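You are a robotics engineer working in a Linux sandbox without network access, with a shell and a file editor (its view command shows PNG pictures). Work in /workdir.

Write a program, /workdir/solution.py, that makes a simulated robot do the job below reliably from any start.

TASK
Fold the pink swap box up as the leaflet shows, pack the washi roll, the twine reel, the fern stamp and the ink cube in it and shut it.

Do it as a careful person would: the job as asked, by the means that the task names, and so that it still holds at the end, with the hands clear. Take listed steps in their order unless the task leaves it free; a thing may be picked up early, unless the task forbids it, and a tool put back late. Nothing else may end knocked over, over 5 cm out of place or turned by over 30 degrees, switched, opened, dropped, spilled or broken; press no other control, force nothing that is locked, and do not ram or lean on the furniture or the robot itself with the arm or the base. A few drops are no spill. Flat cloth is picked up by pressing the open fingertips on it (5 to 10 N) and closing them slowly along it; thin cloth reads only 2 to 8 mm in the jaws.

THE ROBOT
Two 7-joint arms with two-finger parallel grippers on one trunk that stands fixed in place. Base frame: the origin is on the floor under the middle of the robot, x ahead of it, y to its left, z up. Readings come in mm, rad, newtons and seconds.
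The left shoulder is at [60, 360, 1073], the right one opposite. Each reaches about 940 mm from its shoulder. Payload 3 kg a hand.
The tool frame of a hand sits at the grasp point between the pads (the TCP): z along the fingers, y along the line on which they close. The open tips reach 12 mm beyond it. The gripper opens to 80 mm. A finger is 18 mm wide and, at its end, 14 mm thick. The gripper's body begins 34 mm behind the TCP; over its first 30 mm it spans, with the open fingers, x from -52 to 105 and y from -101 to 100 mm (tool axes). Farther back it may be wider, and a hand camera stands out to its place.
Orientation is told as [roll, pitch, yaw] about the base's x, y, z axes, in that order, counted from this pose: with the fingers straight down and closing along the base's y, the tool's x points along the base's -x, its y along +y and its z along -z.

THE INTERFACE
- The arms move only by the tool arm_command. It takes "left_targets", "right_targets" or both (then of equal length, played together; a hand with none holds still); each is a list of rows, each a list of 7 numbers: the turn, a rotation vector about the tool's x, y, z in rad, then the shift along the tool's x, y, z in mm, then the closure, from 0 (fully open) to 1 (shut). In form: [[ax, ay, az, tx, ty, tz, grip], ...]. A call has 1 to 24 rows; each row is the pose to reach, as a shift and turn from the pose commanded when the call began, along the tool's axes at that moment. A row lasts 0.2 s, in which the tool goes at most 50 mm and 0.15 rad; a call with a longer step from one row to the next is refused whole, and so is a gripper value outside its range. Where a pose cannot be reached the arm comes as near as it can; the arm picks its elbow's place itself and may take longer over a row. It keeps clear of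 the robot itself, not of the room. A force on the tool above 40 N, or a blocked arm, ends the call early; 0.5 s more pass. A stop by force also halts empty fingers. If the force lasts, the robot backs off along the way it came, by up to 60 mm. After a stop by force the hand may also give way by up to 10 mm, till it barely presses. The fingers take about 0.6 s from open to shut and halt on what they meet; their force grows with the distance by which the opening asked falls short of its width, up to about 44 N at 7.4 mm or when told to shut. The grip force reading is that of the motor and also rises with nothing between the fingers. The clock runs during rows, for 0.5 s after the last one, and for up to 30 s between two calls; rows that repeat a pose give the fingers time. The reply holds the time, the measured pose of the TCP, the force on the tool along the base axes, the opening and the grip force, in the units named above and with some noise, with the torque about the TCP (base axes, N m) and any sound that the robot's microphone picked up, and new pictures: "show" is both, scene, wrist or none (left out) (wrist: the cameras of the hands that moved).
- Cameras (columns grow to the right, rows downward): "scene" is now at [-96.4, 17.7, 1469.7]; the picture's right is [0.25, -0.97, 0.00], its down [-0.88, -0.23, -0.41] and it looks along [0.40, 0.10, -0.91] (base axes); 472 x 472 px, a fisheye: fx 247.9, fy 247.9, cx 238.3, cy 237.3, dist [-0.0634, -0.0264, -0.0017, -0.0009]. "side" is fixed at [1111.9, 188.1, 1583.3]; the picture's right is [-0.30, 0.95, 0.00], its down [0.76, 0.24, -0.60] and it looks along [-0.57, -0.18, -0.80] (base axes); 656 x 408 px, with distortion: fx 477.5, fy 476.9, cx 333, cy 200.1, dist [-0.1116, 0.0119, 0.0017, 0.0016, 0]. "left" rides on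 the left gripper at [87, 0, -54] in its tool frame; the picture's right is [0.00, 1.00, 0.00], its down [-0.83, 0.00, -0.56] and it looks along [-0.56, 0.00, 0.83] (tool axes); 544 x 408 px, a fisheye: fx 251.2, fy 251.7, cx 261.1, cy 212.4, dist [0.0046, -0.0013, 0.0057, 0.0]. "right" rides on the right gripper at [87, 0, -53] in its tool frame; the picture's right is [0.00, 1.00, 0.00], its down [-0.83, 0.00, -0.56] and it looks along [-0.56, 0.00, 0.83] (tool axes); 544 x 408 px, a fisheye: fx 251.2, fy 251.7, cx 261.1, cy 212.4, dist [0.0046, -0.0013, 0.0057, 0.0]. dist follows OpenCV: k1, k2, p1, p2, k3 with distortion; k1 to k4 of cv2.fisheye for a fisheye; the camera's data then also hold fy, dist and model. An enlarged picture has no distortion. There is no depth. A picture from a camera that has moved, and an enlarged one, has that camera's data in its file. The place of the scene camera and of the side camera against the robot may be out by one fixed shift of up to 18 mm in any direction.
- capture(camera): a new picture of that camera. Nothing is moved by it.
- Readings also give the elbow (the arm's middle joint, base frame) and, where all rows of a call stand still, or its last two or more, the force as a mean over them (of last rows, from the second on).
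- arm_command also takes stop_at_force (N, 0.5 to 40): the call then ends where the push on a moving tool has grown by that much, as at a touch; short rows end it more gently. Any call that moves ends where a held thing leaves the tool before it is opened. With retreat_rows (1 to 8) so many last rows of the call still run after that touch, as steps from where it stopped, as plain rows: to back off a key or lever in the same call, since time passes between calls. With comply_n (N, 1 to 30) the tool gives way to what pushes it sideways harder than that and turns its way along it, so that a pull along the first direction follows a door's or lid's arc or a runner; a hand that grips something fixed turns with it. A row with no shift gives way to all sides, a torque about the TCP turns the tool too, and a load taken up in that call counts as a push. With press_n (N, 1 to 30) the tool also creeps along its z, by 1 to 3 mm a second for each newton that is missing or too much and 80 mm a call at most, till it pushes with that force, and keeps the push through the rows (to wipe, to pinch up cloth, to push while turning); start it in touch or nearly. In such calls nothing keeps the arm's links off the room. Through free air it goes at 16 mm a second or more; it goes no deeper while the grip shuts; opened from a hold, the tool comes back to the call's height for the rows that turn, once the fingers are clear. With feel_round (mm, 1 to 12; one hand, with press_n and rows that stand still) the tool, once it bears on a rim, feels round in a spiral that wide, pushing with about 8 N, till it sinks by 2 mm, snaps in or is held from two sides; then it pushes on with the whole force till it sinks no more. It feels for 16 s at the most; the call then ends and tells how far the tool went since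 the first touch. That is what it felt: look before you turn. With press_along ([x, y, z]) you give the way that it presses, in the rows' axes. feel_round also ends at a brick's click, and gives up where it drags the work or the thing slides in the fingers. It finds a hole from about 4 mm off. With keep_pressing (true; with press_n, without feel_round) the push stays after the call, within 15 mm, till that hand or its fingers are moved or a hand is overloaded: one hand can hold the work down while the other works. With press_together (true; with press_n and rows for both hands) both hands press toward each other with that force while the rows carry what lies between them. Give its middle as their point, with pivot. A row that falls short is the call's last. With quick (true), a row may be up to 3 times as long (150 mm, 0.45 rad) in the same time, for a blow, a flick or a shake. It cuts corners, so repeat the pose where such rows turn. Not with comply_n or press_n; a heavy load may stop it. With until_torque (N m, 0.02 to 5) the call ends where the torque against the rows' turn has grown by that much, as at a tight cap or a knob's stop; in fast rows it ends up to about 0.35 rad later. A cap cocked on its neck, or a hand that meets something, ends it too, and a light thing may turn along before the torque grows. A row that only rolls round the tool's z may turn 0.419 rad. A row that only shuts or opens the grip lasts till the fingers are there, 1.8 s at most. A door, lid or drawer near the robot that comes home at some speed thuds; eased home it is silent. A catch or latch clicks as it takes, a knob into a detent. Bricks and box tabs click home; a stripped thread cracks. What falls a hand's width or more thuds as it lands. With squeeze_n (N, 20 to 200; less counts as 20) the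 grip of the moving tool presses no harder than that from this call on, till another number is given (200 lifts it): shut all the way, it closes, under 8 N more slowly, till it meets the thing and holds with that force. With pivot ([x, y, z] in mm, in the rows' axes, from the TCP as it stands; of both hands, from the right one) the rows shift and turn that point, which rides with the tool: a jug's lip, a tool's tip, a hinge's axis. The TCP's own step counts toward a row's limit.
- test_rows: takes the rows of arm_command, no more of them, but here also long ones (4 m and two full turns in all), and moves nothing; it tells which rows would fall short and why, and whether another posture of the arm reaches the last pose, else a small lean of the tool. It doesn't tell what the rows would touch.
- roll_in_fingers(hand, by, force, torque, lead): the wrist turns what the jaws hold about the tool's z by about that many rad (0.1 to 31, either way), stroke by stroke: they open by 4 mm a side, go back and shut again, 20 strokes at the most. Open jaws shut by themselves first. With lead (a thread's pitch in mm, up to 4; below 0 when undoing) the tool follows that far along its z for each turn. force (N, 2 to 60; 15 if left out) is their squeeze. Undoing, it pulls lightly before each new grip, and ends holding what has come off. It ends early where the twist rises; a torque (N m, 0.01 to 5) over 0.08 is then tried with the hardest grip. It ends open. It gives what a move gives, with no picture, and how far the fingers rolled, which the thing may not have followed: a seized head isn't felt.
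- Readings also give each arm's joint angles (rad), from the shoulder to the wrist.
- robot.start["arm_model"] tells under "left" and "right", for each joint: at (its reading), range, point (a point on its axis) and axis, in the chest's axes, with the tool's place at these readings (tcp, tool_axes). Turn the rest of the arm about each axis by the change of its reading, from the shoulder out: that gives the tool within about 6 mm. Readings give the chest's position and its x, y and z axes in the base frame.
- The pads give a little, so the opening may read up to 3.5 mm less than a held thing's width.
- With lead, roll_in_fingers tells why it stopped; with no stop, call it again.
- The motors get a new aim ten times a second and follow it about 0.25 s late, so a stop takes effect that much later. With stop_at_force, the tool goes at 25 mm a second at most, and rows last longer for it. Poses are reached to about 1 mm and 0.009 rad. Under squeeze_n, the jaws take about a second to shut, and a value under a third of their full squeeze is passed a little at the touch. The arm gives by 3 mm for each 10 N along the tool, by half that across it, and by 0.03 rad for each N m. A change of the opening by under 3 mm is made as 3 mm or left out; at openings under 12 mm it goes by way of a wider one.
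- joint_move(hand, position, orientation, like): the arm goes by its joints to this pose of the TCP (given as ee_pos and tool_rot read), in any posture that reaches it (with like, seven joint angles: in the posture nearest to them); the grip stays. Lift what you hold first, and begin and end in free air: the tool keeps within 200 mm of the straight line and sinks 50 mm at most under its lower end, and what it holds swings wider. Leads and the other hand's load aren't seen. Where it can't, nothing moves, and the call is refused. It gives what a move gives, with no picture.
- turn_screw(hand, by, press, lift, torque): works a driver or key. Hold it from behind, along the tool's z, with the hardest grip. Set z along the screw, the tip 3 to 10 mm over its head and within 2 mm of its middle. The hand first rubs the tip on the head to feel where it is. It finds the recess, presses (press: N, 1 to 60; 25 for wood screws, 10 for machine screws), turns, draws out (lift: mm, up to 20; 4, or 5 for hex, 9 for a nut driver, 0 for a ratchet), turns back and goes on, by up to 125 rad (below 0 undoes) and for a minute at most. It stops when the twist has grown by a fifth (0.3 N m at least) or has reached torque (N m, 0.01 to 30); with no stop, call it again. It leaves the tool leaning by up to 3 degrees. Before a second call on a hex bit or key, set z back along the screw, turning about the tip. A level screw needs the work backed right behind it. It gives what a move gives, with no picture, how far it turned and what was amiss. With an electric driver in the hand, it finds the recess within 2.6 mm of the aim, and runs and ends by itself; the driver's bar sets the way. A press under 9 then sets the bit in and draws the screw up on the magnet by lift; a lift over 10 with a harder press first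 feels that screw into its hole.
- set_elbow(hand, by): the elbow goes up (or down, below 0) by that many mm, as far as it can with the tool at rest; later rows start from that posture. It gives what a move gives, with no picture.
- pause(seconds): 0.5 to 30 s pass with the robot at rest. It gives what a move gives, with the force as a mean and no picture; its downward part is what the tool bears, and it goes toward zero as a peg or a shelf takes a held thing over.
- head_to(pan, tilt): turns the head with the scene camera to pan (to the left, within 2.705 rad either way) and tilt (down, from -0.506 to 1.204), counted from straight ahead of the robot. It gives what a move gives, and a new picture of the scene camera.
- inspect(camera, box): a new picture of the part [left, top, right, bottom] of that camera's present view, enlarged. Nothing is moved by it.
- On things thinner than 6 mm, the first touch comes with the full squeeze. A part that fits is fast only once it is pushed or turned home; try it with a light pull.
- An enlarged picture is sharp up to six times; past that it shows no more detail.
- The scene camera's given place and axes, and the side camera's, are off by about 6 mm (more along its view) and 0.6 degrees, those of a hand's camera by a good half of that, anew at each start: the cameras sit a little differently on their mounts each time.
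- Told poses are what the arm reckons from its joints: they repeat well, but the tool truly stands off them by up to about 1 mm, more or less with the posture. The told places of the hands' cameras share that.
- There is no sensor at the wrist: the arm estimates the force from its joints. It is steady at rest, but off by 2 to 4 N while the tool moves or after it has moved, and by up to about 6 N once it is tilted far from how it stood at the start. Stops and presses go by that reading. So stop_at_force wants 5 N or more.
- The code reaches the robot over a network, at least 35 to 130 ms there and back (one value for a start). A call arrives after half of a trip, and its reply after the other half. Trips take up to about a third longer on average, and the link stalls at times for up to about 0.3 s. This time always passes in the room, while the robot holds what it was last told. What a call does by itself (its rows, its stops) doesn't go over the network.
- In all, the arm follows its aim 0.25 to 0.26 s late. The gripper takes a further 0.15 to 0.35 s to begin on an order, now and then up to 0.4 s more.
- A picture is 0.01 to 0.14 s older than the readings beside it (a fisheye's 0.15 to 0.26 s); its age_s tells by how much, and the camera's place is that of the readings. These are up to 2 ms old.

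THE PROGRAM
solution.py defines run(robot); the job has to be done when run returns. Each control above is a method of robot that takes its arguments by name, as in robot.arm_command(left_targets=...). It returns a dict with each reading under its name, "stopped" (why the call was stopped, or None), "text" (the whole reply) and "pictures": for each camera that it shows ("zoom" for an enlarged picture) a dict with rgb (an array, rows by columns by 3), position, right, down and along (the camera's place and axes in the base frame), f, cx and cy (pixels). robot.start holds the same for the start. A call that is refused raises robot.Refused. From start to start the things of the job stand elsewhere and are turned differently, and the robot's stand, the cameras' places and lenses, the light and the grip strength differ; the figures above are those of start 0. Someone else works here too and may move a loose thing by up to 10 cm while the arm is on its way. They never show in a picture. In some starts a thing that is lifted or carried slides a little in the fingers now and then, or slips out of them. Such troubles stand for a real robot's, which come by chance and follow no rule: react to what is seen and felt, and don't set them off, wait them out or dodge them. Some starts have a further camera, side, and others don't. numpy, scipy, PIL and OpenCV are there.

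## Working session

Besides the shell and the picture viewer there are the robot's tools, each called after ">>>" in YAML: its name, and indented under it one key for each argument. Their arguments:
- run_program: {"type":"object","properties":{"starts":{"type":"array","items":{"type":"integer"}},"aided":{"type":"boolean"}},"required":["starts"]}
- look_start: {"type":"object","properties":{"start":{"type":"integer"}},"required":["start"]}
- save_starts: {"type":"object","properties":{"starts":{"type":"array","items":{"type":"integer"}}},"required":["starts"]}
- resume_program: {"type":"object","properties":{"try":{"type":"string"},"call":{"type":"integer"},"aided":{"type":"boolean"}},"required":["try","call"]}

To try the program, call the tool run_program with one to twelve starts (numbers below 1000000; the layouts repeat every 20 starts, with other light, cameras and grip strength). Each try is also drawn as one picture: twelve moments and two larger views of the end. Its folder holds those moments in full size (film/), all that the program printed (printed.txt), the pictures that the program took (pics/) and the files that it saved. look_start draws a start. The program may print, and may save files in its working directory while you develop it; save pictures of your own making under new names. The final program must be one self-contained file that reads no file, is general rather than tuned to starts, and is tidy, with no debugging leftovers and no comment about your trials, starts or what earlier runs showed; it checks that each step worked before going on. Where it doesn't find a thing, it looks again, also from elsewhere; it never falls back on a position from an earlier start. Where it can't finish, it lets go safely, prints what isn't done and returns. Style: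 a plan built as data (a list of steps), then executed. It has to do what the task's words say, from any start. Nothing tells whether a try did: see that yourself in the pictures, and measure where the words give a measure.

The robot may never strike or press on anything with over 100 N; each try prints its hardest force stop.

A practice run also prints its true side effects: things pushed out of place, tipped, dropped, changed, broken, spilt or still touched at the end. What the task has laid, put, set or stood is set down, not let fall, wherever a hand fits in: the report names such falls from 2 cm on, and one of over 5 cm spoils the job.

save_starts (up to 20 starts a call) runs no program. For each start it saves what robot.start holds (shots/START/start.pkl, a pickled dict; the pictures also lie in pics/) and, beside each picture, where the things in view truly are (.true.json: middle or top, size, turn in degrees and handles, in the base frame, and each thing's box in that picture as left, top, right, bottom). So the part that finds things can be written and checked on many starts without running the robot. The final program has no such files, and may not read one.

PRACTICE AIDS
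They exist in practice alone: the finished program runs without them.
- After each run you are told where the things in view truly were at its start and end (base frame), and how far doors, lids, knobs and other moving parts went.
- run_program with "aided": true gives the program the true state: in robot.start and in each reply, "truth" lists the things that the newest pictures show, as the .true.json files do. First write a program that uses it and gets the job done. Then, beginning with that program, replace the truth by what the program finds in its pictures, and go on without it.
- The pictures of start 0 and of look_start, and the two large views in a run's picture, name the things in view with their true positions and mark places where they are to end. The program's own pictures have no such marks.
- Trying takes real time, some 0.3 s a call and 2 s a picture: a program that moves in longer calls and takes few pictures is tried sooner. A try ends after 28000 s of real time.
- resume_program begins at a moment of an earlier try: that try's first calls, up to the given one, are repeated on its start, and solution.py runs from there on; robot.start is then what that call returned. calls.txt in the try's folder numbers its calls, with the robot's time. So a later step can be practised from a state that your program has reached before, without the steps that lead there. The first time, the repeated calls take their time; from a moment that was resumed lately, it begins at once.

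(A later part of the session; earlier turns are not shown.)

```bash
cd /workdir; cat src/5_job.py src/6_plan.py
```

```text
# ---------------------------------------------------------------------------------------------- the job

CRUISE = 150                                # fingertips this high over the table clear the open box
SHORTEST_REACH = 480                        # nearer than this the left wrist cannot turn to the box


class Station(NamedTuple):
    """Where the box's middle should stand for a part of the work."""
    x: float                                # what suits the arms best
    y: float
    depth: tuple                            # least and greatest distance from the table's edge
    room: float                             # least distance from the tray


STATIONS = {
    'blank': Station(0, 170, (40, 40), 205),
    'ears': Station(SHORTEST_REACH, 170, (40, 122), 205),
    'lid': Station(0, 60, (42, 42), 105),
    'wing': Station(520, 60, (42, 82), 98),
    'goods': Station(520, 60, (82, 130), 98),
    'shutting': Station(520, 148, (82, 130), 170),
}


class Job:
    """What is known of the scene, and moves that are given in the box frame."""

    def __init__(self, robot):
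        self.arms = Arms(robot)
        self.sight = Sight(robot, self.arms)
        self.attempt = 0
        self.untouched = False              # whether the hands have left the box alone since the last look
        self.holder = 'left'                # the hand that last pinned the card
        self.seated = False                 # whether the rolled wall has been pressed down firmly
        self.home = None                    # where the item that is being packed stood on the tray
        self.placed = set()                 # the goods that have been set down in the box

    @property
    def angle(self):
        return self.sight.angles

    def pose(self, point, axes, by=TIP, width=None, place=None):
        """The pose that puts the tool's point `by` at a point of the box frame."""
        x, y, yaw = self.sight.place if place is None else place
        frame = turn(z=yaw)
        return Pose(vec(x, y, self.sight.table) + frame @ (vec(*point) - axes @ by), frame @ axes, width)

    def go(self, hand, point, axes, by=TIP, width=None, **options):
        return self.arms.go(hand, self.pose(point, axes, by, width), **options)

    def fly(self, hand, point, axes, by=TIP, width=None, height=CRUISE):
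        self.arms.fly(hand, self.pose(point, axes, by, width), self.sight.table + height)

    def rise(self, hand, height=CRUISE):
        self.arms.rise(hand, self.sight.table + height)

    def before_touching(self):
        if self.untouched:
            self.sight.check_box_stayed()
        self.untouched = False

    def press(self, hand, point, axes, newtons, width, by=TIP, keep=True, doubt=6):
        """Comes down on the card at a point, whose height is known within doubt, and pins it there."""
        point = vec(*point)
        self.fly(hand, point + 55 * UP, axes, by, width)
        self.before_touching()
        self.go(hand, point + doubt * UP, axes, by, step=15)
        self.go(hand, point - doubt * UP, axes, by, step=2, stop_at_force=6)
        self.arms.bear(hand, newtons, keep)
        self.holder = hand
        off = self.arms.measured(hand).position[2] - self.pose(point, axes, by).position[2]
        if abs(off) > doubt or self.arms.force(hand)[2] < newtons / 3:
            raise Trouble('the card is not where the hand was to hold it')

    def pin_end(self, hand, newtons):
        """Pins the wall that still lies flat at this hand's end of the floor, leaning away from the other hand."""
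        sy = 1 if hand == 'left' else -1
        self.press(hand, (12, 103 * sy, 6), attitude(-90 * sy, 0, 25 * sy), newtons, 60)

    def stand_back(self, height=CRUISE + 10):
        """Takes the hands to where their cameras see the whole box, one from each end."""
        inward = max(0.0, SHORTEST_REACH - self.sight.place[0])
        posts = {'left': self.pose((inward, 240, height), attitude(-90), width=FULL_OPENING),
                 'right': self.pose((0, -180, height), attitude(90), width=FULL_OPENING)}
        for hand in HANDS:
            self.rise(hand)
        for hand in sorted(HANDS, key=lambda h: np.linalg.norm(self.arms.aim[h].position - posts[OTHER[h]].position)):
            self.arms.fly(hand, posts[hand], self.sight.table + CRUISE)
        for hand in HANDS:
            self.arms.swing_elbow(hand)

    def look(self, loose, expected):
        """Finds the box anew, and the angles of the creases that may have moved."""
        for height in (CRUISE + 10, CRUISE + 60, CRUISE + 110):
            try:
                self.stand_back(height)
            except Trouble as trouble:
                print(f'Trouble in standing back: {trouble}')
                self.let_go()
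                continue
            if self.sight.find_box(loose, expected):
                self.untouched = True
                return
        raise Trouble('the box is not to be seen')

    def let_go(self):
        """Sets down what is carried and frees both hands, the one that pins the card last."""
        for hand in (OTHER[self.holder], self.holder):
            try:
                self.arms.settle(hand)
                if hand == 'right' and self.arms.carrying:
                    self.arms.carrying = False
                    above = self.arms.aim[hand].tip[2] - self.sight.table
                    self.arms.go(hand, self.arms.aim[hand].raised(3 - above), stop_at_force=6)
                if 4 < self.arms.opening(hand) < 50:
                    self.arms.jaws(hand, self.arms.opening(hand) + 10, squeeze_n=200)
                self.rise(hand)
            except Trouble as trouble:
                print(f'The {hand} hand could not rise: {trouble}')
                self.arms.swing_elbow(hand, slack=np.inf)

    def station(self, name):
        """Where on the table the box has to stand for a part of the work, as x, y and yaw."""
        station = STATIONS[name]
        y = max(station.y, self.sight.tray_end + station.room)
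        edge = self.sight.edge_at(y)
        return vec(np.clip(station.x, edge + station.depth[0], edge + station.depth[1]), y, self.sight.edge_yaw)

    def knows_table(self):
        return self.sight.edge_point is not None

    def knows_goods(self):
        return self.sight.tray_end is not None

    def stands_at(self, name, slack=1.0):
        """Whether the box is near enough to a station; slack widens what is allowed."""
        return bool(np.all(abs(self.sight.place - self.station(name)) < slack * vec(5, 14, 2.5)))

    def within_reach(self, name):
        return self.sight.place[0] > min(self.station(name)[0], SHORTEST_REACH) - 15 and self.stands_at(name, 4)

    def strip_depth(self):
        """How far from the table's edge the middle of the front strip's end lies."""
        x, y, _ = self.pose((0, -170, 0), FINGERS_DOWN).position
        return x - self.sight.edge_at(y)

    def overhangs(self, name):
        return self.angle['front wall'] > 20 or 28 < self.strip_depth() < 49 and self.stands_at(name, 2)

    def strip_is_creased(self):
        return self.angle['wall top'] + self.angle['inner wall'] > 28

    def wall_is_rolled(self):
        return self.arms.clicks > 0 or 78 < self.angle['front wall'] < 105

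    def tabs_are_home(self):
        return self.seated and self.arms.clicks > 0

    def back_is_creased(self):
        return self.angle['back wall'] + self.angle['lid'] > 6

    def lid_is_level(self):
        return self.angle['back wall'] + self.angle['lid'] > 176

    def holds(self, item):
        off = self.sight.in_box_frame(self.sight.spots[item.name].middle) - item.slot
        return item.name in self.placed and bool(np.linalg.norm(off) < 9)


def survey(job):
    """Finds the blank and the table, trues the cameras on the blank and feels the table's height."""
    sight, arms = job.sight, job.arms
    sight.spot_blank()
    middle = vec(np.clip(sight.place[0], 520, 590), np.clip(sight.place[1], 60, 170), 0)
    views = []
    for hand, point, axes in (('right', (-60, -300, 200), attitude(45)),
                              ('left', (0, 60, 200), attitude(0)),
                              ('left', (60, 80, 200), attitude(180)),
                              ('left', (30, 240, 180), attitude(-90)),
                              ('right', (0, -100, 200), attitude(0)),
                              ('right', (0, -60, 200), attitude(180, -15, 0)),
                              ('right', (30, -180, 180), attitude(90))):
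        arms.fly(hand, job.pose(point, axes, width=FULL_OPENING, place=middle), sight.table + 180)
        views.append(sight.view(hand))
    views.append(sight.view('scene'))
    sight.calibrate(views)
    job.untouched = True
    job.fly('right', (0, -260, CRUISE), attitude(90))
    job.press('left', (10, 20, CARD), attitude(0), 10, FULL_OPENING, keep=False, doubt=25)
    sight.table = arms.measured('left').tip[2] - CARD - 0.3
    sight.calibrate(views, table_is_felt=True)
    sight.edge_point, sight.edge_yaw = find_edge(views[:-1], sight.table, sight.place)
    job.stand_back()


def search_for(job, items):
    """Looks down on the table from one place after another until all these goods have been seen."""
    sight, missing = job.sight, items
    places = [sight.spots[item.name].middle[:2] for item in items if item.name in sight.spots][:1]
    places += [(sight.edge_at(y) + depth, y) for y, depth in
               ((-170, 120), (-40, 120), (-300, 120), (80, 100), (-170, 190), (-420, 120))]
    for least, (x, y) in product((GOOD_MATCH, FAIR_MATCH), places):
        job.arms.fly('right', Pose(vec(x, y - 20, sight.table + 170), attitude(90), FULL_OPENING),
                     sight.table + CRUISE)
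        view = sight.view('right')
        missing = [item for item in missing if not sight.find(view, item, (x, y), 128, least)]
        if not missing:
            return
    raise Trouble('not to be seen: ' + ', '.join(item.name for item in missing))


def find_tray(job):
    """Finds the goods; their square tells how far the tray reaches toward the box."""
    search_for(job, ITEMS)
    middles = np.array([spot.middle for spot in job.sight.spots.values()])
    job.sight.tray_middle = middle = middles.mean(axis=0)
    job.sight.tray_end = middle[1] + np.clip((middles[:, 1].max() - middle[1]) / GOODS_HALF, 1, 1.42) * TRAY_HALF


def drag_blank(job, station):
    """Slides the blank under the open fingertips of both hands, or of the left where the right is too far."""
    arms, before = job.arms, job.sight.place.copy()
    way = job.station(station) - before
    if way[0] < -60:
        way[0] += 15                        # a long way toward the table's edge ends short of it
    way *= 1.12                             # the card lags behind the fingers
    holds = {'left': ((10, 150, CARD), attitude(0), FULL_OPENING), 'right': ((12, -102, CARD), attitude(90), 60)}
    if not all(reaches('right', job.pose(*holds['right'][:2], place=place)) for place in (before, before + way)):
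        holds, way[2] = {'left': ((10, 20, CARD), attitude(0), FULL_OPENING)}, 0
    for hand, (point, axes, width) in holds.items():
        job.press(hand, point, axes, 10, width, keep=False)
    shares = np.linspace(0, 1, 5)[1:]
    arms.move({hand: [arms.aim[hand].turned(turn(z=way[2] * share), vec(*before[:2], 0)).shifted(*way[:2] * share)
                      for share in shares] for hand in holds}, step=6, swing=1.7)
    job.sight.shift_box(before + way / 1.12)


def grip_front_wall(job):
    job.fly('right', (0, FRONT_MIDDLE, 70), attitude(180), width=30)
    job.before_touching()
    if not job.go('right', (0, FRONT_MIDDLE, 24), attitude(180), stop_at_force=10):
        raise Trouble('the fingers did not pass the front wall')
    job.arms.jaws('right', 0, squeeze_n=30)
    if not 6 < job.arms.opening('right') < 14:
        raise Trouble('the front wall is not in the jaws')


def free_front_wall(job):
    job.seated = False                      # handling lifts the inner wall a little
    job.arms.jaws('right', 28, squeeze_n=200)
    job.rise('right')


def move_box(job, station):
    """Slides the box by its front wall."""
    goal = job.station(station)
    grip_front_wall(job)
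    job.arms.go('right', job.pose((0, FRONT_MIDDLE, 24), attitude(180), place=goal), step=15, swing=3, dwell=1)
    job.sight.shift_box(goal)
    free_front_wall(job)


def against(hinge, outward, angle, reach, axes):
    """Where the shut fingers' tip stands while they bear on a flap's outside, reach from its crease."""
    outward = vec(*outward, 0)
    normal = outward * sin(angle) - UP * cos(angle)
    inward = -normal @ axes
    corner = np.tanh(inward / 0.1) * (FINGER_WIDTH / 2 - 1, FINGER_THICKNESS - 1, 0) - UP + inward
    along = np.cross(outward, UP)
    offset = axes @ corner
    offset -= offset @ along * along
    return vec(*hinge) + reach * (outward * cos(angle) + UP * sin(angle)) + normal * CARD / 2 - offset


class Flap(NamedTuple):
    """A flat flap that one hand folds over with its shut fingers while the other pins the card."""
    hand: str
    hinge: tuple                            # the point of the crease where the fingers work
    outward: tuple
    width: float
    attitudes: tuple                        # of the hand, at the start and with the flap laid over
    fold_to: float                          # past its goal, since card springs back
    seconds: float
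    holder: tuple                           # point, attitude and opening of the other hand
    rock: float = 0.0                       # tilt over the table's edge that lifts it; 0 where it overhangs


LID_HOLDER = ((-23, 193, 7), (42, -22.3, -20.1), 76)
FLAPS = {
    'far side': Flap('left', (FLOOR_X, 62), (1, 0), SIDE_WIDTH, ((0, 25, 0), (0, 25, 0)), 156, 12,
                     ((-25, -56, 6), (90, 0, -20), 76), rock=10),
    'near side': Flap('right', (-FLOOR_X, -56), (-1, 0), SIDE_WIDTH, ((180, -30, 0), (180, -30, 0)), 156, 12,
                      ((30, 37, 5), (-180, 18, 0), 68)),
    'far wing': Flap('left', (LID_X, 235), (1, 0), WING_WIDTH, ((-14, 25, 10), (-14, 25, 10)), 112, 0.5,
                     LID_HOLDER, rock=10),
    'tuck': Flap('left', (43, 268), (0, 1), TUCK_WIDTH, ((-100, 0, 23), (-100, 0, 23)), 172, 12,
                 LID_HOLDER, rock=13),
    'near wing': Flap('right', (-LID_X, 184), (-1, 0), WING_WIDTH, ((153, -28, -8), (152, -44, -8)), 117, 0.5,
                      ((16, 195, 6), (-158, 22.3, 9), 76)),
}


def fold_flap(job, name):
    """Gets the fingers under a flap, folds it past its goal and holds it there for a while."""
    flap, arms = FLAPS[name], job.arms
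    hand, holder = flap.hand, OTHER[flap.hand]
    hinge, outward, start = (*flap.hinge, CARD / 2), vec(*flap.outward, 0), attitude(*flap.attitudes[0])

    def on_flap(angle):
        first, last = np.array(flap.attitudes)
        axes = attitude(*first + (last - first) * np.interp(angle, (60, 150), (0, 1)))
        reach = flap.width * np.interp(angle, (0, 60, 130), (0.86, 0.79, 0.74))
< truncated lines 313-615 >
...in zip(stops, heights)),
                step=25, dwell=1)
    job.arms.settle('right')


def set_down(job, spot, pose):
    """Carries the held item to a pose, lowers it until it stands and lets go of it there."""
    arms = job.arms
    carry(job, spot, pose)
    job.before_touching()
    arms.go('right', pose.raised(4 - hang(spot)), stop_at_force=8)
    if arms.measured('right').position[2] > pose.position[2] + 14:
        raise Trouble(f'the {spot.item.name} met something on its way down')
    arms.carrying = False
    arms.jaws('right', min(arms.opening('right') + (20 if spot.axes is None else 7), FULL_OPENING))
    arms.go('right', pose.raised(HOVER), step=15, squeeze_n=200)


def move_item(job, spot, place, yaw=None):
    """Picks an item up and sets it down at a place, or back where it was if something is in the way."""
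    hold = pick_up(job, spot)
    yaw = hold.yaw if yaw is None else wrap(yaw, hold.yaw if spot.item.period else 100, 180)
    try:
        set_down(job, spot, Pose(vec(*place[:2], job.sight.table + CARD + hang(spot) + TIP[2]), attitude(yaw)))
    except Trouble as trouble:
        job.untouched = False
        if 'left the tool' in str(trouble):
            job.arms.carrying = False
            job.sight.spots[spot.item.name] = Spot(spot.item, job.arms.measured('right').position)
        else:
            set_down(job, spot, hold)
        raise
    middle = vec(*place[:2], job.sight.table + FOOT + spot.height / 2)
    job.sight.spots[spot.item.name] = spot.moved(middle - spot.middle, yaw - hold.yaw)


def topple(job, spot):
    """Tips an item that stands on its edge over toward the middle of the tray."""
    way = spot.axes[:2, 2] * np.sign(spot.axes[:, 2] @ (job.sight.tray_middle - spot.middle))
    yaw = wrap(np.degrees(np.arctan2(way[1], way[0])) + 90, 90, 180)
    top = Pose(vec(*spot.middle[:2], spot.top - 8 + TIP[2]), attitude(yaw), 0)
    behind = top.shifted(*-way * (spot.item.height / 2 + 23))
    job.arms.go('right', behind.raised(25), dwell=3)
    if not job.arms.go('right', behind, stop_at_force=8):
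        raise Trouble(f'the fingers met something beside the {spot.item.name}')
    job.arms.go('right', top.shifted(*way * (spot.item.height - 16)), step=4, dwell=2)


def draw_inward(job, spot):
    """Draws an item out of a corner under the shut fingertips, while the left hand pins the lid."""
    x, y = job.sight.in_box_frame(spot.middle)
    job.press('left', (0, 200, 6), attitude(-90), 22, 76)
    job.press('right', (x, y, spot.middle[2] - job.sight.table + 15), attitude(90), 7, 0, keep=False, doubt=15)
    way = turn(z=job.sight.place[2]) @ (-0.15 * x, -0.5 * y, 0)
    job.arms.go('right', job.arms.aim['right'].shifted(*way[:2]), step=4, dwell=2)
    job.let_go()


def pack(job, item):
    """Sets an item down in its corner of the box. One that leans or stands on edge is laid flat on the tray first."""
    sight = job.sight
    job.placed.discard(item.name)
    if not job.attempt:
        sight.watch(item)
    elif not sight.trace(item):
        search_for(job, [item])
    spot = hover_over(job, item)
    if not job.attempt:
        sight.watch(item)
        job.home = spot.middle
    if job.attempt % 2 and sight.is_in_box(spot.middle) and room_for(job, item, best_hold(job, spot)) < 3:
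        draw_inward(job, spot)
    elif spot.height < HEADROOM and not spot.rolls:
        move_item(job, spot, job.pose((*item.slot, 0), FINGERS_DOWN).position, item.slot_yaw + sight.place[2])
        job.arms.jaws('right', FULL_OPENING)
        if sight.confirm(sight.view('right'), item):
            job.placed.add(item.name)
    elif spot.axes is None or np.linalg.norm(spot.middle - job.home) > 45:
        move_item(job, spot, job.home)
    else:
        topple(job, spot)


def on_lid(lid, reach, off):
    """The y and z of a point reach from the lid's crease and off its outside, with the back wall up."""
    return vec(FLOOR_Y - reach * sin(lid) + off * cos(lid), CARD / 2 + WALL + reach * cos(lid) + off * sin(lid))


RIDGE_X = 19.0                              # where a left finger leads the lid, so that the other meets the far wing


def push_lid_over(job):
    """Pushes the lid up and over from behind with one left finger while the right hand pins the front wall."""
    one_finger, x = (0, -(FULL_OPENING + FINGER_THICKNESS) / 2, 12), RIDGE_X - FINGER_THICKNESS / 2
    back, lid, low = job.angle['back wall'], job.angle['lid'], attitude(-90, 0, 25)
    end = FLOOR_Y + WALL * cos(back) + LID_LENGTH * cos(back + lid)
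    lying = back + lid < 35
    if lying:
        job.fly('left', (x, end + 40, 60), low, one_finger, FULL_OPENING)
    job.press('right', (0, FRONT_MIDDLE - 1, RIM), attitude(90, 0, -30), 15, 56, by=(8, 0, 12))
    if lying:
        job.go('left', (x, end + 40, 7), low, one_finger)
        job.go('left', (x, end + 6, 7), low, one_finger, step=10)
    way = [(a, 0, np.interp(a, (5, 50), (139, 130))) for a in (5, *span(10, 90, 10))]
    way += [(90, 10, 130), (90, 20, 132), (90, 30, 134), (90, 38, 136)]
    job.arms.go('left', *(behind_lid(job, *w, x, one_finger) for w in way if w[0] + w[1] > back + lid - 30),
                step=12, dwell=2)


def guide_wings_in(job):
    """Brings the lid over, squeezes both wings inward and lowers them between the sides."""
    arms, near = job.arms, attitude(33, -30, -10)

    def astride(lid, width, roll=30, lean=5):
        """One left finger holds the lid's ridge down; the other crosses the far wing's front edge."""
        point = on_lid(lid, LID_LENGTH, 0) + (-1, 1.6)
        return job.pose((RIDGE_X, *point), attitude(-93, roll, lean), (0, -width / 2, 12), width)

    def beside(lid, out):
        """The right fingers stand outside the near wing."""
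        corner = (*np.sign(near[0, :2]) * (FINGER_WIDTH / 2, FINGER_THICKNESS), 12)
        return job.pose((-out, *on_lid(lid, 122, -17)), near, corner, 0)

    def release(lid):
        arms.move({'left': [astride(lid, 74, 27)], 'right': [beside(lid, 92)]}, step=5, dwell=2)
        job.go('right', (-120, -130, CRUISE), attitude(50, -10, -10))

    def give_up(lid, reason):
        """Lets the lid rise along its arc, so that it does not kick the box away."""
        release(lid)
        arms.go('left', *(astride(a, 74, np.interp(a, (20, 40), (0, 27)), np.interp(a, (0, 40), (30, 5)))
                          for a in span(lid, -10, 5)), step=6)
        job.go('left', (40, 170, 240), attitude(-90, 0, 20), width=FULL_OPENING)
        job.go('left', (40, 270, 200), attitude(-90))
        raise Trouble(reason)

    push_lid_over(job)
    arms.go('left', astride(41, 80, 0, 38), astride(41, 80, 0, 15), astride(41, 80, 24), step=6, dwell=1)
    job.rise('right', 62)
    job.go('right', (0, -120, 70), attitude(90, 0, -30))
    job.go('right', (-110, -110, 110), attitude(52, -20, -15), width=0)
    arms.go('right', beside(41, 115), dwell=1)
    arms.settle('right')
    arms.go('right', beside(41, 92), dwell=2)
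    slack = arms.force('left') - arms.force('right')
    for width, roll, out in ((70, 27, 79), (55.5, 30, 65)):
        arms.move({'left': [astride(41, width, roll)], 'right': [beside(41, out)]}, step=3, dwell=3)
    if job.attempt == 0 and (arms.force('left') - arms.force('right') - slack)[0] < 3:
        give_up(41, 'the box slipped out from between the fingers')
    free = arms.force('left')[2]
    for angles in ((44, 47), (50, 53), (56, 59, 62)):
        arms.move({'left': [astride(a, 55.5) for a in angles], 'right': [beside(a, 65) for a in angles]},
                  step=4, dwell=2)
        if arms.force('left')[2] > free + 9:
            give_up(angles[-1], 'the wings have caught on the sides')
    release(62)
    job.rise('left')


def shut_lid(job):
    """Lowers the lid with the left hand while the right one leads the tuck in behind the front wall."""
    arms, guide, corner = job.arms, attitude(90, 0, -38), (-FINGER_WIDTH / 2, 0, 12)

    def cupping(lid):
        """One finger stands behind the back wall, the other lies on the lid."""
        behind = vec(FLOOR_Y + CARD / 2 + 0.5, 33)
        points = np.array([on_lid(lid, reach, CARD / 2) for reach in span(30, 100, 0.1)])
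        y, z = behind - points[np.argmin(abs(np.linalg.norm(points - behind, axis=1) - FULL_OPENING))]
        return job.pose((0, *behind), attitude(0, 0, np.degrees(np.arctan2(-z, y))),
                        (0, FULL_OPENING / 2, 12), FULL_OPENING)

    def leading(lid):
        reach, slope = np.interp(lid, (68, 80), (18, 8)), 90 + lid + 98
        point = on_lid(lid, LID_LENGTH, 0) + reach * vec(cos(slope), sin(slope))
        return job.pose((0, *point + CARD / 2 * vec(sin(slope), -cos(slope))), guide, corner)

    now = job.angle['lid']
    first = cupping(now - 4)
    behind = turn(z=job.sight.place[2]) @ (0, 12, 0)
    if now < 80:
        job.fly('right', (0, -115, 70), guide, corner, width=0)
    arms.fly('left', first._replace(position=first.position + 2 * behind + 50 * UP), job.sight.table + CRUISE)
    job.before_touching()
    arms.go('left', first._replace(position=first.position + behind), first, step=8)
    if now < 80:
        now = max(now, 68)
        arms.go('left', cupping(now), step=5, dwell=1)
        job.go('right', (0, -100, 66), guide, corner)
        arms.go('right', leading(now), step=4, dwell=2)
        angles = span(now, 81, 3)[1:]
        arms.move({'left': [cupping(a) for a in angles], 'right': [leading(a) for a in angles]}, step=2, dwell=2)
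        arms.go('right', job.pose((0, -100, 75), guide, corner), job.pose((0, -150, 110), guide, corner))
    for lid in (85, 90, 94):
        arms.go('left', cupping(lid), step=3, dwell=2)
        if arms.force('left')[2] > 18:
            break
    last = arms.aim['left']
    arms.go('left', last._replace(position=last.position + behind / 2 + 8 * UP), step=5)


# ---------------------------------------------------------------------------------------------- the plan

@dataclass(frozen=True)
class Step:
    """A piece of the work: it is tried until the look that follows it shows that it is done."""
    name: str
    act: Callable
    arguments: tuple = ()
    goal: dict = field(default_factory=dict)        # crease: its lowest, usual and highest angle when done
    check: Callable = lambda job, *arguments: True  # what else has to hold
    also_moves: tuple = ()                          # further creases that the step may bend
    needs: Optional['Step'] = None                  # what is seen to before each try
    tries: int = 3
    then_look: bool = True

    def is_done(self, job):
        return (all(low <= job.angle[crease] <= high for crease, (low, _, high) in self.goal.items())
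                and self.check(job, *self.arguments))


SIDES = ('far side', 'near side')
FAR_EARS, NEAR_EARS = ('far front ear', 'far back ear'), ('near front ear', 'near back ear')
FRONT_EARS, BACK_EARS = zip(FAR_EARS, NEAR_EARS)
WINGS = ('far wing', 'near wing')
LID = ('back wall', 'lid')
UPRIGHT, TURNED_IN = (74, 85, 120), (40, 55, 110)


def blank_at(station, slack=1.0):
    return Step('slide the blank into place', drag_blank, (station,), check=partial(Job.stands_at, slack=slack),
                tries=7)


def box_at(station, slack=1.0):
    return Step('slide the box into place', move_box, (station,), check=partial(Job.stands_at, slack=slack),
                also_moves=LID)


EARS_IN_REACH = Step('bring the back ears within reach', drag_blank, ('ears',), check=Job.within_reach, tries=5)
STRIP_OVER_EDGE = Step("bring the front over the table's edge", drag_blank, ('blank',), check=Job.overhangs, tries=7)

PLAN = [
    Step('find the blank and the table', survey, check=Job.knows_table, then_look=False),
    Step('find the goods', find_tray, check=Job.knows_goods, tries=2),
    Step('fold the far side up', fold_flap, ('far side',), {'far side': UPRIGHT},
         also_moves=FAR_EARS, needs=blank_at('blank')),
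    Step('fold the near side up', fold_flap, ('near side',), {'near side': UPRIGHT},
         also_moves=NEAR_EARS, needs=blank_at('blank', 3)),
    Step('fold the front ears in', fold_ears, ('front',), dict.fromkeys(FRONT_EARS, UPRIGHT),
         also_moves=SIDES, needs=blank_at('blank', 4)),
    Step('fold the back ears in', fold_ears, ('back',), dict.fromkeys(BACK_EARS, UPRIGHT),
         also_moves=SIDES, needs=EARS_IN_REACH),
    Step('square the sides', square_sides, (), dict.fromkeys(SIDES, (78, 85, 100)), needs=EARS_IN_REACH),
    Step('raise the front wall', raise_front_wall, (), {'front wall': (30, 49, 100), 'wall top': (-10, 42, 120)},
         check=Job.strip_is_creased, also_moves=('inner wall',), needs=STRIP_OVER_EDGE),
    Step('roll the front wall over', lock_front_wall, (), {'front wall': (45, 89, 120)},
         check=Job.wall_is_rolled, also_moves=SIDES, tries=4),
    Step('press its tabs home', seat_front_wall, check=Job.tabs_are_home, tries=5),
    Step('raise the back wall', raise_back_wall, check=Job.back_is_creased, also_moves=LID, needs=box_at('lid')),
    Step('fold the far wing in', fold_flap, ('far wing',), {'far wing': TURNED_IN},
         also_moves=LID, needs=box_at('lid')),
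    Step('fold the tuck in', fold_flap, ('tuck',), {'tuck': (76, 96, 135)}, also_moves=LID, needs=box_at('lid', 1.5)),
    Step('fold the near wing in', fold_flap, ('near wing',), {'near wing': TURNED_IN},
         also_moves=('tuck',) + LID, needs=box_at('wing', 1.5)),
    *(Step(f'pack the {item.name}', pack, (item,), check=Job.holds, needs=box_at('goods', 1.5), tries=8)
      for item in ITEMS),
    box_at('shutting'),
    Step('press the front wall level again', seat_front_wall, check=Job.tabs_are_home),
    Step('bring the lid over, wings inside', guide_wings_in, (),
         {'back wall': (78, 90, 100), 'lid': (50, 61, 100), **dict.fromkeys(WINGS, (72, 87, 135))}),
    Step('shut the lid, tuck inside', shut_lid, (), {'lid': (80, 91, 102), 'back wall': (82, 90, 100)},
         check=Job.lid_is_level),
]


def carry_out(job, step):
    """Tries a step until it is done. Returns whether it is."""
    for attempt in range(step.tries):
        if step.is_done(job) or step.needs and not carry_out(job, step.needs):
            break
        job.attempt = attempt
        try:
            step.act(job, *step.arguments)
        except Trouble as trouble:
            print(f'Trouble in "{step.name}": {trouble}')
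            job.let_go()
        if step.then_look:
            job.look((*step.goal, *step.also_moves), {crease: usual for crease, (_, usual, _) in step.goal.items()})
    return step.is_done(job)


def run(robot):
    job, remaining = Job(robot), list(PLAN)
    try:
        while remaining and carry_out(job, remaining[0]):
            remaining.pop(0)
    except (Trouble, robot.Refused) as trouble:
        print(f'Cannot go on: {trouble}')
        job.let_go()
    if remaining:
        print('Not done: ' + '; '.join(step.name for step in remaining))
    else:
        print('The box is folded, packed and shut.')
```

```bash
cd /workdir; sed -n 305,620p src/5_job.py
```

```text
    flap, arms = FLAPS[name], job.arms
    hand, holder = flap.hand, OTHER[flap.hand]
    hinge, outward, start = (*flap.hinge, CARD / 2), vec(*flap.outward, 0), attitude(*flap.attitudes[0])

    def on_flap(angle):
        first, last = np.array(flap.attitudes)
        axes = attitude(*first + (last - first) * np.interp(angle, (60, 150), (0, 1)))
        reach = flap.width * np.interp(angle, (0, 60, 130), (0.86, 0.79, 0.74))
        return job.pose(against(hinge, flap.outward, angle, reach, axes), axes)

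    under = against(hinge, flap.outward, 0, flap.width - 5, start)
    lowest = abs(start[2, :2]) @ (FINGER_WIDTH / 2, FINGER_THICKNESS)
    under[2] = lowest + 1.5 if flap.rock else under[2] - 16
    outside = under + 17 * outward
    point, lean, width = flap.holder
    aside = (*outside[:2], CRUISE), start   # where the hand waits, clear of the other arm
    if hand == 'right':
        aside = (outside[0] - 20, -130, 90), attitude(flap.attitudes[0][0], -10, 0)
    job.fly(hand, *aside, width=0)
    job.press(holder, point, attitude(*lean), 10 if flap.rock else 22, width, keep=not flap.rock)
    job.go(hand, outside + 45 * UP, start)
    job.go(hand, outside, start, step=20)
    if flap.rock:
        level, y = arms.aim[holder], arms.aim[holder].position[1]
        tilt = turn(*turn(z=job.sight.edge_yaw) @ (0, -flap.rock, 0))
        arms.go(holder, level.turned(tilt, vec(job.sight.edge_at(y), y, job.sight.table)), swing=2.3, dwell=2)
    job.go(hand, under, start, step=10)
    if flap.rock:
        arms.go(holder, level, swing=1.7, dwell=2)
        arms.bear(holder, 22)
    top = flap.fold_to + 6 * job.attempt
    arms.go(hand, *map(on_flap, span(30 if flap.rock else 0, top, 10)), step=6, dwell=2)
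    arms.pause(flap.seconds + 5 * job.attempt)
    arms.go(hand, *map(on_flap, span(top, 0.35 * top, 20)), step=15)
    job.go(hand, outside + 45 * UP, start, step=20)
    job.go(hand, *aside)


def fold_ears(job, end):
    """Swings the two ears of one end inward with the inside of an open finger."""
    sy, hand = (-1, 'right') if end == 'front' else (1, 'left')
    width, axes = 40, attitude(-90 * sy)

    def on_ear(sx, angle):
        reach = np.interp(angle, (0, 60, 90, 90.1, 150), (43, 39, 43, 30, 32))
        x, y = vec(80, EAR_Y) + reach * vec(-sin(angle), cos(angle)) + CARD / 2 * vec(cos(angle), sin(angle))
        pad = x - (FINGER_THICKNESS if angle > 90 else 0)
        return vec(sx * (pad - width / 2), sy * (y + FINGER_WIDTH / 2), 6)

    job.pin_end(OTHER[hand], 20)
    for side, sx in (('far', 1), ('near', -1)):
        if job.angle[f'{side} {end} ear'] > 76:
            continue
        start = on_ear(sx, min(job.angle[f'{side} {end} ear'], 0)) + (sx * 14, 0, 0)
        job.fly(hand, start + 60 * UP, axes, width=width, height=66)
        job.go(hand, start, axes, step=25)
        angles = (*span(0, 120, 15), 130, 140 + 4 * job.attempt)
        job.arms.go(hand, *(job.pose(on_ear(sx, a), axes) for a in angles), step=8, dwell=1)
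        job.arms.pause(6 + 5 * job.attempt)
        job.arms.go(hand, *(job.pose(on_ear(sx, a), axes) for a in (130, 110, 95, 80)))
        job.rise(hand, 66)


def square_sides(job):
    """Nudges the sides upright again after their ears have pulled them outward."""
    width, axes = 50, attitude(-90)
    job.pin_end('right', 15)
    for sx in (-1, 1):
        away, home = sx * (98 - width / 2), sx * (FLOOR_X + 0.4 - job.attempt * 2 - width / 2)
        job.fly('left', (away, 45, 22), axes, width=width, height=66)
        job.go('left', (home, 45, 22), axes, step=6, dwell=2)
        job.go('left', (away - sx * 8, 45, 22), axes, step=6)


def on_strip(roll, reach, wall=90.0):
    """The y and z of a point on the outside of the inner wall, and its normal, while it is rolled over."""
    lean = wall - 90
    top = vec(-FLOOR_Y - 43 * cos(wall), CARD / 2 + 43 * sin(wall))
    normal = vec(-cos(lean + roll), sin(lean + roll))
    point = (top + WALL_TOP * vec(sin(lean + roll / 2), cos(lean + roll / 2))
             + reach * vec(sin(lean + roll), cos(lean + roll)))
    return point + normal * CARD / 2, normal


def raise_front_wall(job):
    """Lifts the front strip from beyond the table's edge, stands it up and creases its top inward."""
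    axes, corner, arms = attitude(90, 0, -25), (-7, 0, 11), job.arms
    flat = job.angle['front wall'] < 20
    x = -job.strip_depth() - 22 if flat else -35

    def lifting(angle):
        edge = vec(-FLOOR_Y - 90 * cos(angle), CARD / 2 + 90 * sin(angle)) + 12 * vec(sin(25), -cos(25))
        return job.pose((np.interp(angle, (40, 75), (x, -35)), *edge), axes, corner)

    def rolling(roll, reach, wall=90):
        return job.pose((-35, *on_strip(roll, reach, wall)[0]), axes, corner)

    arms.swing_elbow('right', -0.35)        # keeps the forearm out of line with the leaning hand
    job.fly('right', (x, -186, 60), axes, corner, width=0)
    job.press('left', (20, 44, 6), attitude(-90, 0, 22), 20, 60)
    if flat:
        job.go('right', (x, -184, -15), axes, corner, step=25)
        job.go('right', (x, -167, -15), axes, corner, step=10)
    arms.go('right', *map(lifting, span(0 if flat else 20, 60, 10)), rolling(0, 36, 75), rolling(0, 36), step=8)
    arms.go('right', *(rolling(r, np.interp(r, (30, 60, 90), (38, 34, 28))) for r in span(15, 90, 15)), step=6)
    arms.pause(5)
    arms.go('right', rolling(60, 34), job.pose((-35, -80, 85), axes, corner),
            job.pose((-35, -130, 100), axes, corner), step=10)


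CURLED = {'front wall': 52, 'wall top': 54, 'inner wall': 60}       # the strip, rolled once and let go
LOCKED = {'front wall': 89, 'wall top': 87, 'inner wall': 92}
CLOSED_UP = 10.8                            # the rolled wall is thinner than this when its tabs are over the slots


def lock_front_wall(job):
    """Rolls the inner wall down between the jaws and pushes its tabs into their slots."""
    arms, outside = job.arms, -FLOOR_Y - CARD / 2

    def rolling(roll, outer, lean, reach=28, wall=90):
        """The inner finger leads the strip; the outer one stands at y = outer."""
        point, normal = on_strip(roll, reach, wall)
        closing = vec(cos(lean), -sin(lean))
        if normal @ closing < 0:
            point = point - 12 * closing
        width = (point[0] - outer) / cos(lean)
        return job.pose((0, *point), attitude(180, 0, lean), (0, -width / 2, 12), width)

    stages = [(50, -175, -20, 30, 40), (55, -145, -20, 30, 60), (65, -120, -20, 30, 80), (75, -104, -20, 30, 88),
              (85, -84, -20), (90, outside, -20), (105, outside, -18), (120, outside, -15),
              (135, outside, -10, 31), (150, outside, -5, 34)]
    poses = [rolling(*stage) for stage in stages]
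    if job.angle['wall top'] + job.angle['inner wall'] > 75:        # curled so far that the outer finger goes first
        poses[:6] = [job.pose((0, y, 20), attitude(180, 0, -30), (0, FULL_OPENING / 2, 12), FULL_OPENING)
                     for y in (-135, outside)]
    job.fly('right', (0, -160, 100), attitude(180, 0, -20), width=poses[0].width)
    job.pin_end('left', 15)
    arms.go('right', poses[0], step=10)
    for pair in zip(poses[::2], poses[1::2]):
        arms.go('right', *pair, step=4, swing=2.9, dwell=2)
    job.angle.update(CURLED)
    for width, z in ((21, 20), (18, 20.5), (15, 21), (12, 22), (8, 22)):
        job.go('right', (0, outside + max(width, 9) / 2, z), attitude(180), width=width, step=2, dwell=3)
    if push_tabs_in(job):
        job.angle.update(LOCKED)
    arms.jaws('right', 40)
    job.rise('right', 70)
    job.go('right', (-20, -170, 100), attitude(150))


def push_tabs_in(job):
    """Works the gripped wall up and down until it closes up over its slots. Returns whether it has."""
    arms, clicks = job.arms, job.arms.clicks
    for _ in range(4):
        for z in (24, 26, 27):
            if arms.opening('right') > CLOSED_UP:
                job.go('right', (0, FRONT_MIDDLE, z), attitude(180), step=2, dwell=3)
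        for z in span(19, 1, 2):
            job.go('right', (0, FRONT_MIDDLE, z), attitude(180), step=2, dwell=2)
            if arms.clicks >= clicks + 2 or arms.force('right')[2] > 28:
                break
        if arms.opening('right') < CLOSED_UP:
            arms.go('right', arms.measured('right'), step=3)
            return True
        job.go('right', (0, FRONT_MIDDLE, 21), attitude(180), step=3, dwell=2)
    return False


def seat_front_wall(job):
    """Presses on the top of the rolled wall until it is level and both tabs have clicked home."""
    arms, y, axes = job.arms, FRONT_MIDDLE + 8, attitude(180, 0, 9)     # tilted to bear on the inner edge
    if job.attempt and not arms.clicks:     # the tabs stand beside their slots
        job.pin_end('left', 15)
        grip_front_wall(job)
        push_tabs_in(job)
        free_front_wall(job)
    job.fly('right', (0, y, RIM + 20), axes, width=0)
    job.before_touching()
    job.go('right', (0, y, RIM + 4), axes, step=10, dwell=1)
    for z in span(RIM - 3, RIM - 19, 2):
        job.go('right', (0, y, z), axes, step=2, dwell=2)
        if arms.measured('right').tip[2] < job.sight.table + RIM - 6:
            raise Trouble('the fingers slid off the front wall')
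        if arms.force('right')[2] > (23 if arms.clicks >= 2 else 31):
            job.seated = True
            job.angle.update(LOCKED)
            break
    job.go('right', (0, y, RIM + 20), axes, step=10, dwell=1)


def behind_lid(job, back, lid, reach, x=0.0, by=TIP):
    """The left hand's pose for pushing on the outside of the lid, with back wall and lid at these angles."""
    axes = attitude(-90, 0, np.interp(back, (0, 45), (25, 40)))
    hinge = (x, FLOOR_Y + WALL * cos(back), CARD / 2 + WALL * sin(back))
    return job.pose(against(hinge, (0, 1), back + lid, reach, axes), axes, by)


def raise_back_wall(job):
    """Stands the back wall up by the lid, then lays the lid back so that its flaps can be folded."""
    arms, start = job.arms, attitude(-90, 0, 25)
    job.fly('left', (0, 330, 60), start, width=0)
    grip_front_wall(job)
    level = arms.aim['right']
    toe = job.pose((0, -FLOOR_Y - 1, 0), start, by=(0, 0, 0)).position
    arms.go('right', level.turned(turn(*turn(z=job.sight.place[2]) @ (8, 0, 0)), toe), swing=1.7, dwell=1)
    job.go('left', (0, 330, 7), start)
    job.go('left', (0, 299, 7), start, step=10)
    arms.go('right', level, swing=1.7, dwell=1)
    rising = [behind_lid(job, a, 0, np.interp(a, (0, 20, 50), (167, 165, 130))) for a in (5, *span(10, 90, 10))]
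    rising += [behind_lid(job, 90, a, 130) for a in (10, 18, 25)]
    arms.go('left', *rising, step=14, dwell=2)
    arms.pause(4)
    arms.go('left', *rising[:3:-1], behind_lid(job, 32, 0, 130), job.pose((0, 330, 130), attitude(-90, 0, 40)), step=20)

    def inside(angle):
        point = (0, FLOOR_Y + 150 * cos(angle) - 12 * sin(angle), 6 + 150 * sin(angle))
        return job.pose(point, attitude(-90, 0, np.interp(angle, (0, 50), (10, 0))))

    job.go('left', (0, 310, 225), attitude(-90, 0, 6))
    job.go('left', (0, 150, 225), attitude(-90))
    arms.go('left', *map(inside, (62, 50, 40, 30, 20, 10, 0)), step=14, dwell=2)
    arms.go('left', *map(inside, (10, 20, 30, 40)), step=20)
    free_front_wall(job)


GRIP_HEIGHT = 10                            # of the fingertips over an item's foot; just clears the tray's rim
HOVER = 48                                  # over the grip, while the hand looks at the item
SWEEP = 40                                  # round the middle of a held item, with the fingers
CLEARANCE = 11                              # under a held item, which may slide down a little
HEADROOM = 40                               # under the shut lid


def hang(spot):
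    """How far an item reaches below the fingertips at most. One that leans is gripped just under its middle."""
    return spot.height / 2 - 6 if spot.axes is None else GRIP_HEIGHT


def room_for(job, item, pose):
    """How far the open jaws at a pose round an item stay from the walls and from the other goods."""
    across = np.linspace(-1, 1, 13) * (pose.width / 2 + FINGER_THICKNESS)
    points = pose.position + np.array(list(product((-9, 0, 9), across))) @ pose.axes[:, :2].T
    gaps = [other.gap_to(points[:, :2]).min() for other in job.sight.others(item) if other.top > pose.tip[2] - 2]
    if job.sight.table + RIM > pose.tip[2] - 2:
        local = abs(job.sight.in_box_frame(points) - (0, 1))
        gaps.append(np.maximum((71 - local).min(axis=1), (local - 83).max(axis=1)).min())
    return min(gaps, default=np.inf)


def best_hold(job, spot):
    """The pose of the open jaws, square on an item's faces, that leaves the fingers most room."""
    tips = max(spot.top - spot.height + hang(spot), job.sight.table + FOOT + GRIP_HEIGHT)

    def hold(yaw, play, aside):
        x, y, _ = spot.middle + turn(z=yaw)[:, 0] * aside
        return Pose(vec(x, y, tips + TIP[2]), attitude(yaw), spot.width(yaw) + play)

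    def worth(yaw, play, aside):
        room = min(room_for(job, spot.item, hold(yaw, play, aside)), play / 2)
        return room - abs(aside) / 2 - spot.width(yaw) / 3 - abs(yaw - 90) / 100

    square_on = [yaw for yaw in span(0, 180, 1.5)
                 if spot.width(yaw) < min(spot.width(yaw - 1.5), spot.width(yaw + 1.5)) + 0.1]
    options = product(square_on, (16, 10, 6), (-6, 0, 6) if spot.axes is None else (0,))
    return hold(*max(options, key=lambda option: worth(*option)))


def hover_over(job, item):
    """Brings the open right hand over an item, and looks until the item is seen right below it."""
    sight = job.sight
    for _ in range(4):
        spot = sight.spots[item.name]
        above = best_hold(job, spot).raised(HOVER)._replace(width=FULL_OPENING)
        job.arms.fly('right', above, max(job.arms.aim['right'].tip[2], above.tip[2]))
        view = sight.view('right')
        if sight.confirm(view, item) or spot.axes is None:
            return sight.spots[item.name]
        if not sight.find(view, item, spot.middle, 128):
            search_for(job, [item])
    raise Trouble(f'the {item.name} does not stay in its place')


def pick_up(job, spot):
    """Closes the jaws on an item that lies below the hand. Returns the hand's pose."""
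    arms, hold = job.arms, best_hold(job, spot)
    arms.go('right', hold.raised(HOVER), dwell=3)
    if not arms.go('right', hold, stop_at_force=8):
        raise Trouble(f'the fingers met something beside the {spot.item.name}')
    arms.jaws('right', 0, squeeze_n=20)
    least = spot.item.height if spot.axes is None else spot.width(hold.yaw)
    if not least - 5 < arms.opening('right') < spot.width(hold.yaw) + 8:
        raise Trouble(f'the {spot.item.name} is not in the jaws')
    arms.carrying = True
    return hold._replace(width=None)


def carry(job, spot, goal):
    """Takes the held item over a pose, no higher than what lies below asks for, so that a slip does little harm."""
    sight = job.sight
    poses = [job.arms.aim['right'], goal]
    if sight.is_in_box(poses[0].position) != sight.is_in_box(goal.position):      # keeps away from the corners
        poses.insert(1, job.pose((0, FRONT_MIDDLE, 0), attitude((poses[0].yaw + goal.yaw) / 2)))
    turns = [vec(*pose.position[:2], pose.yaw) for pose in poses]
    stops = np.vstack([turns[0]] + [np.linspace(a, b, int(np.linalg.norm((b - a)[:2]) / 20) + 2)[1:]
                                    for a, b in zip(turns, turns[1:])])
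    to_wall = abs((abs(sight.in_box_frame(stops)) - (FLOOR_X, FLOOR_Y)).max(axis=1))
    below = sight.table + np.where(to_wall < SWEEP, RIM, TRAY_RIM)
    for other in sight.others(spot.item):
        near = other.gap_to(stops[:, :2]) < SWEEP
        below[near] = np.maximum(below[near], other.top)
    heights = maximum_filter1d(below, 3) + CLEARANCE + hang(spot) + TIP[2]
    job.arms.go('right', *(Pose(vec(x, y, z), attitude(yaw)) for (x, y, yaw), z in zip(stops, heights)),
                step=25, dwell=1)
    job.arms.settle('right')


def set_down(job, spot, pose):
```

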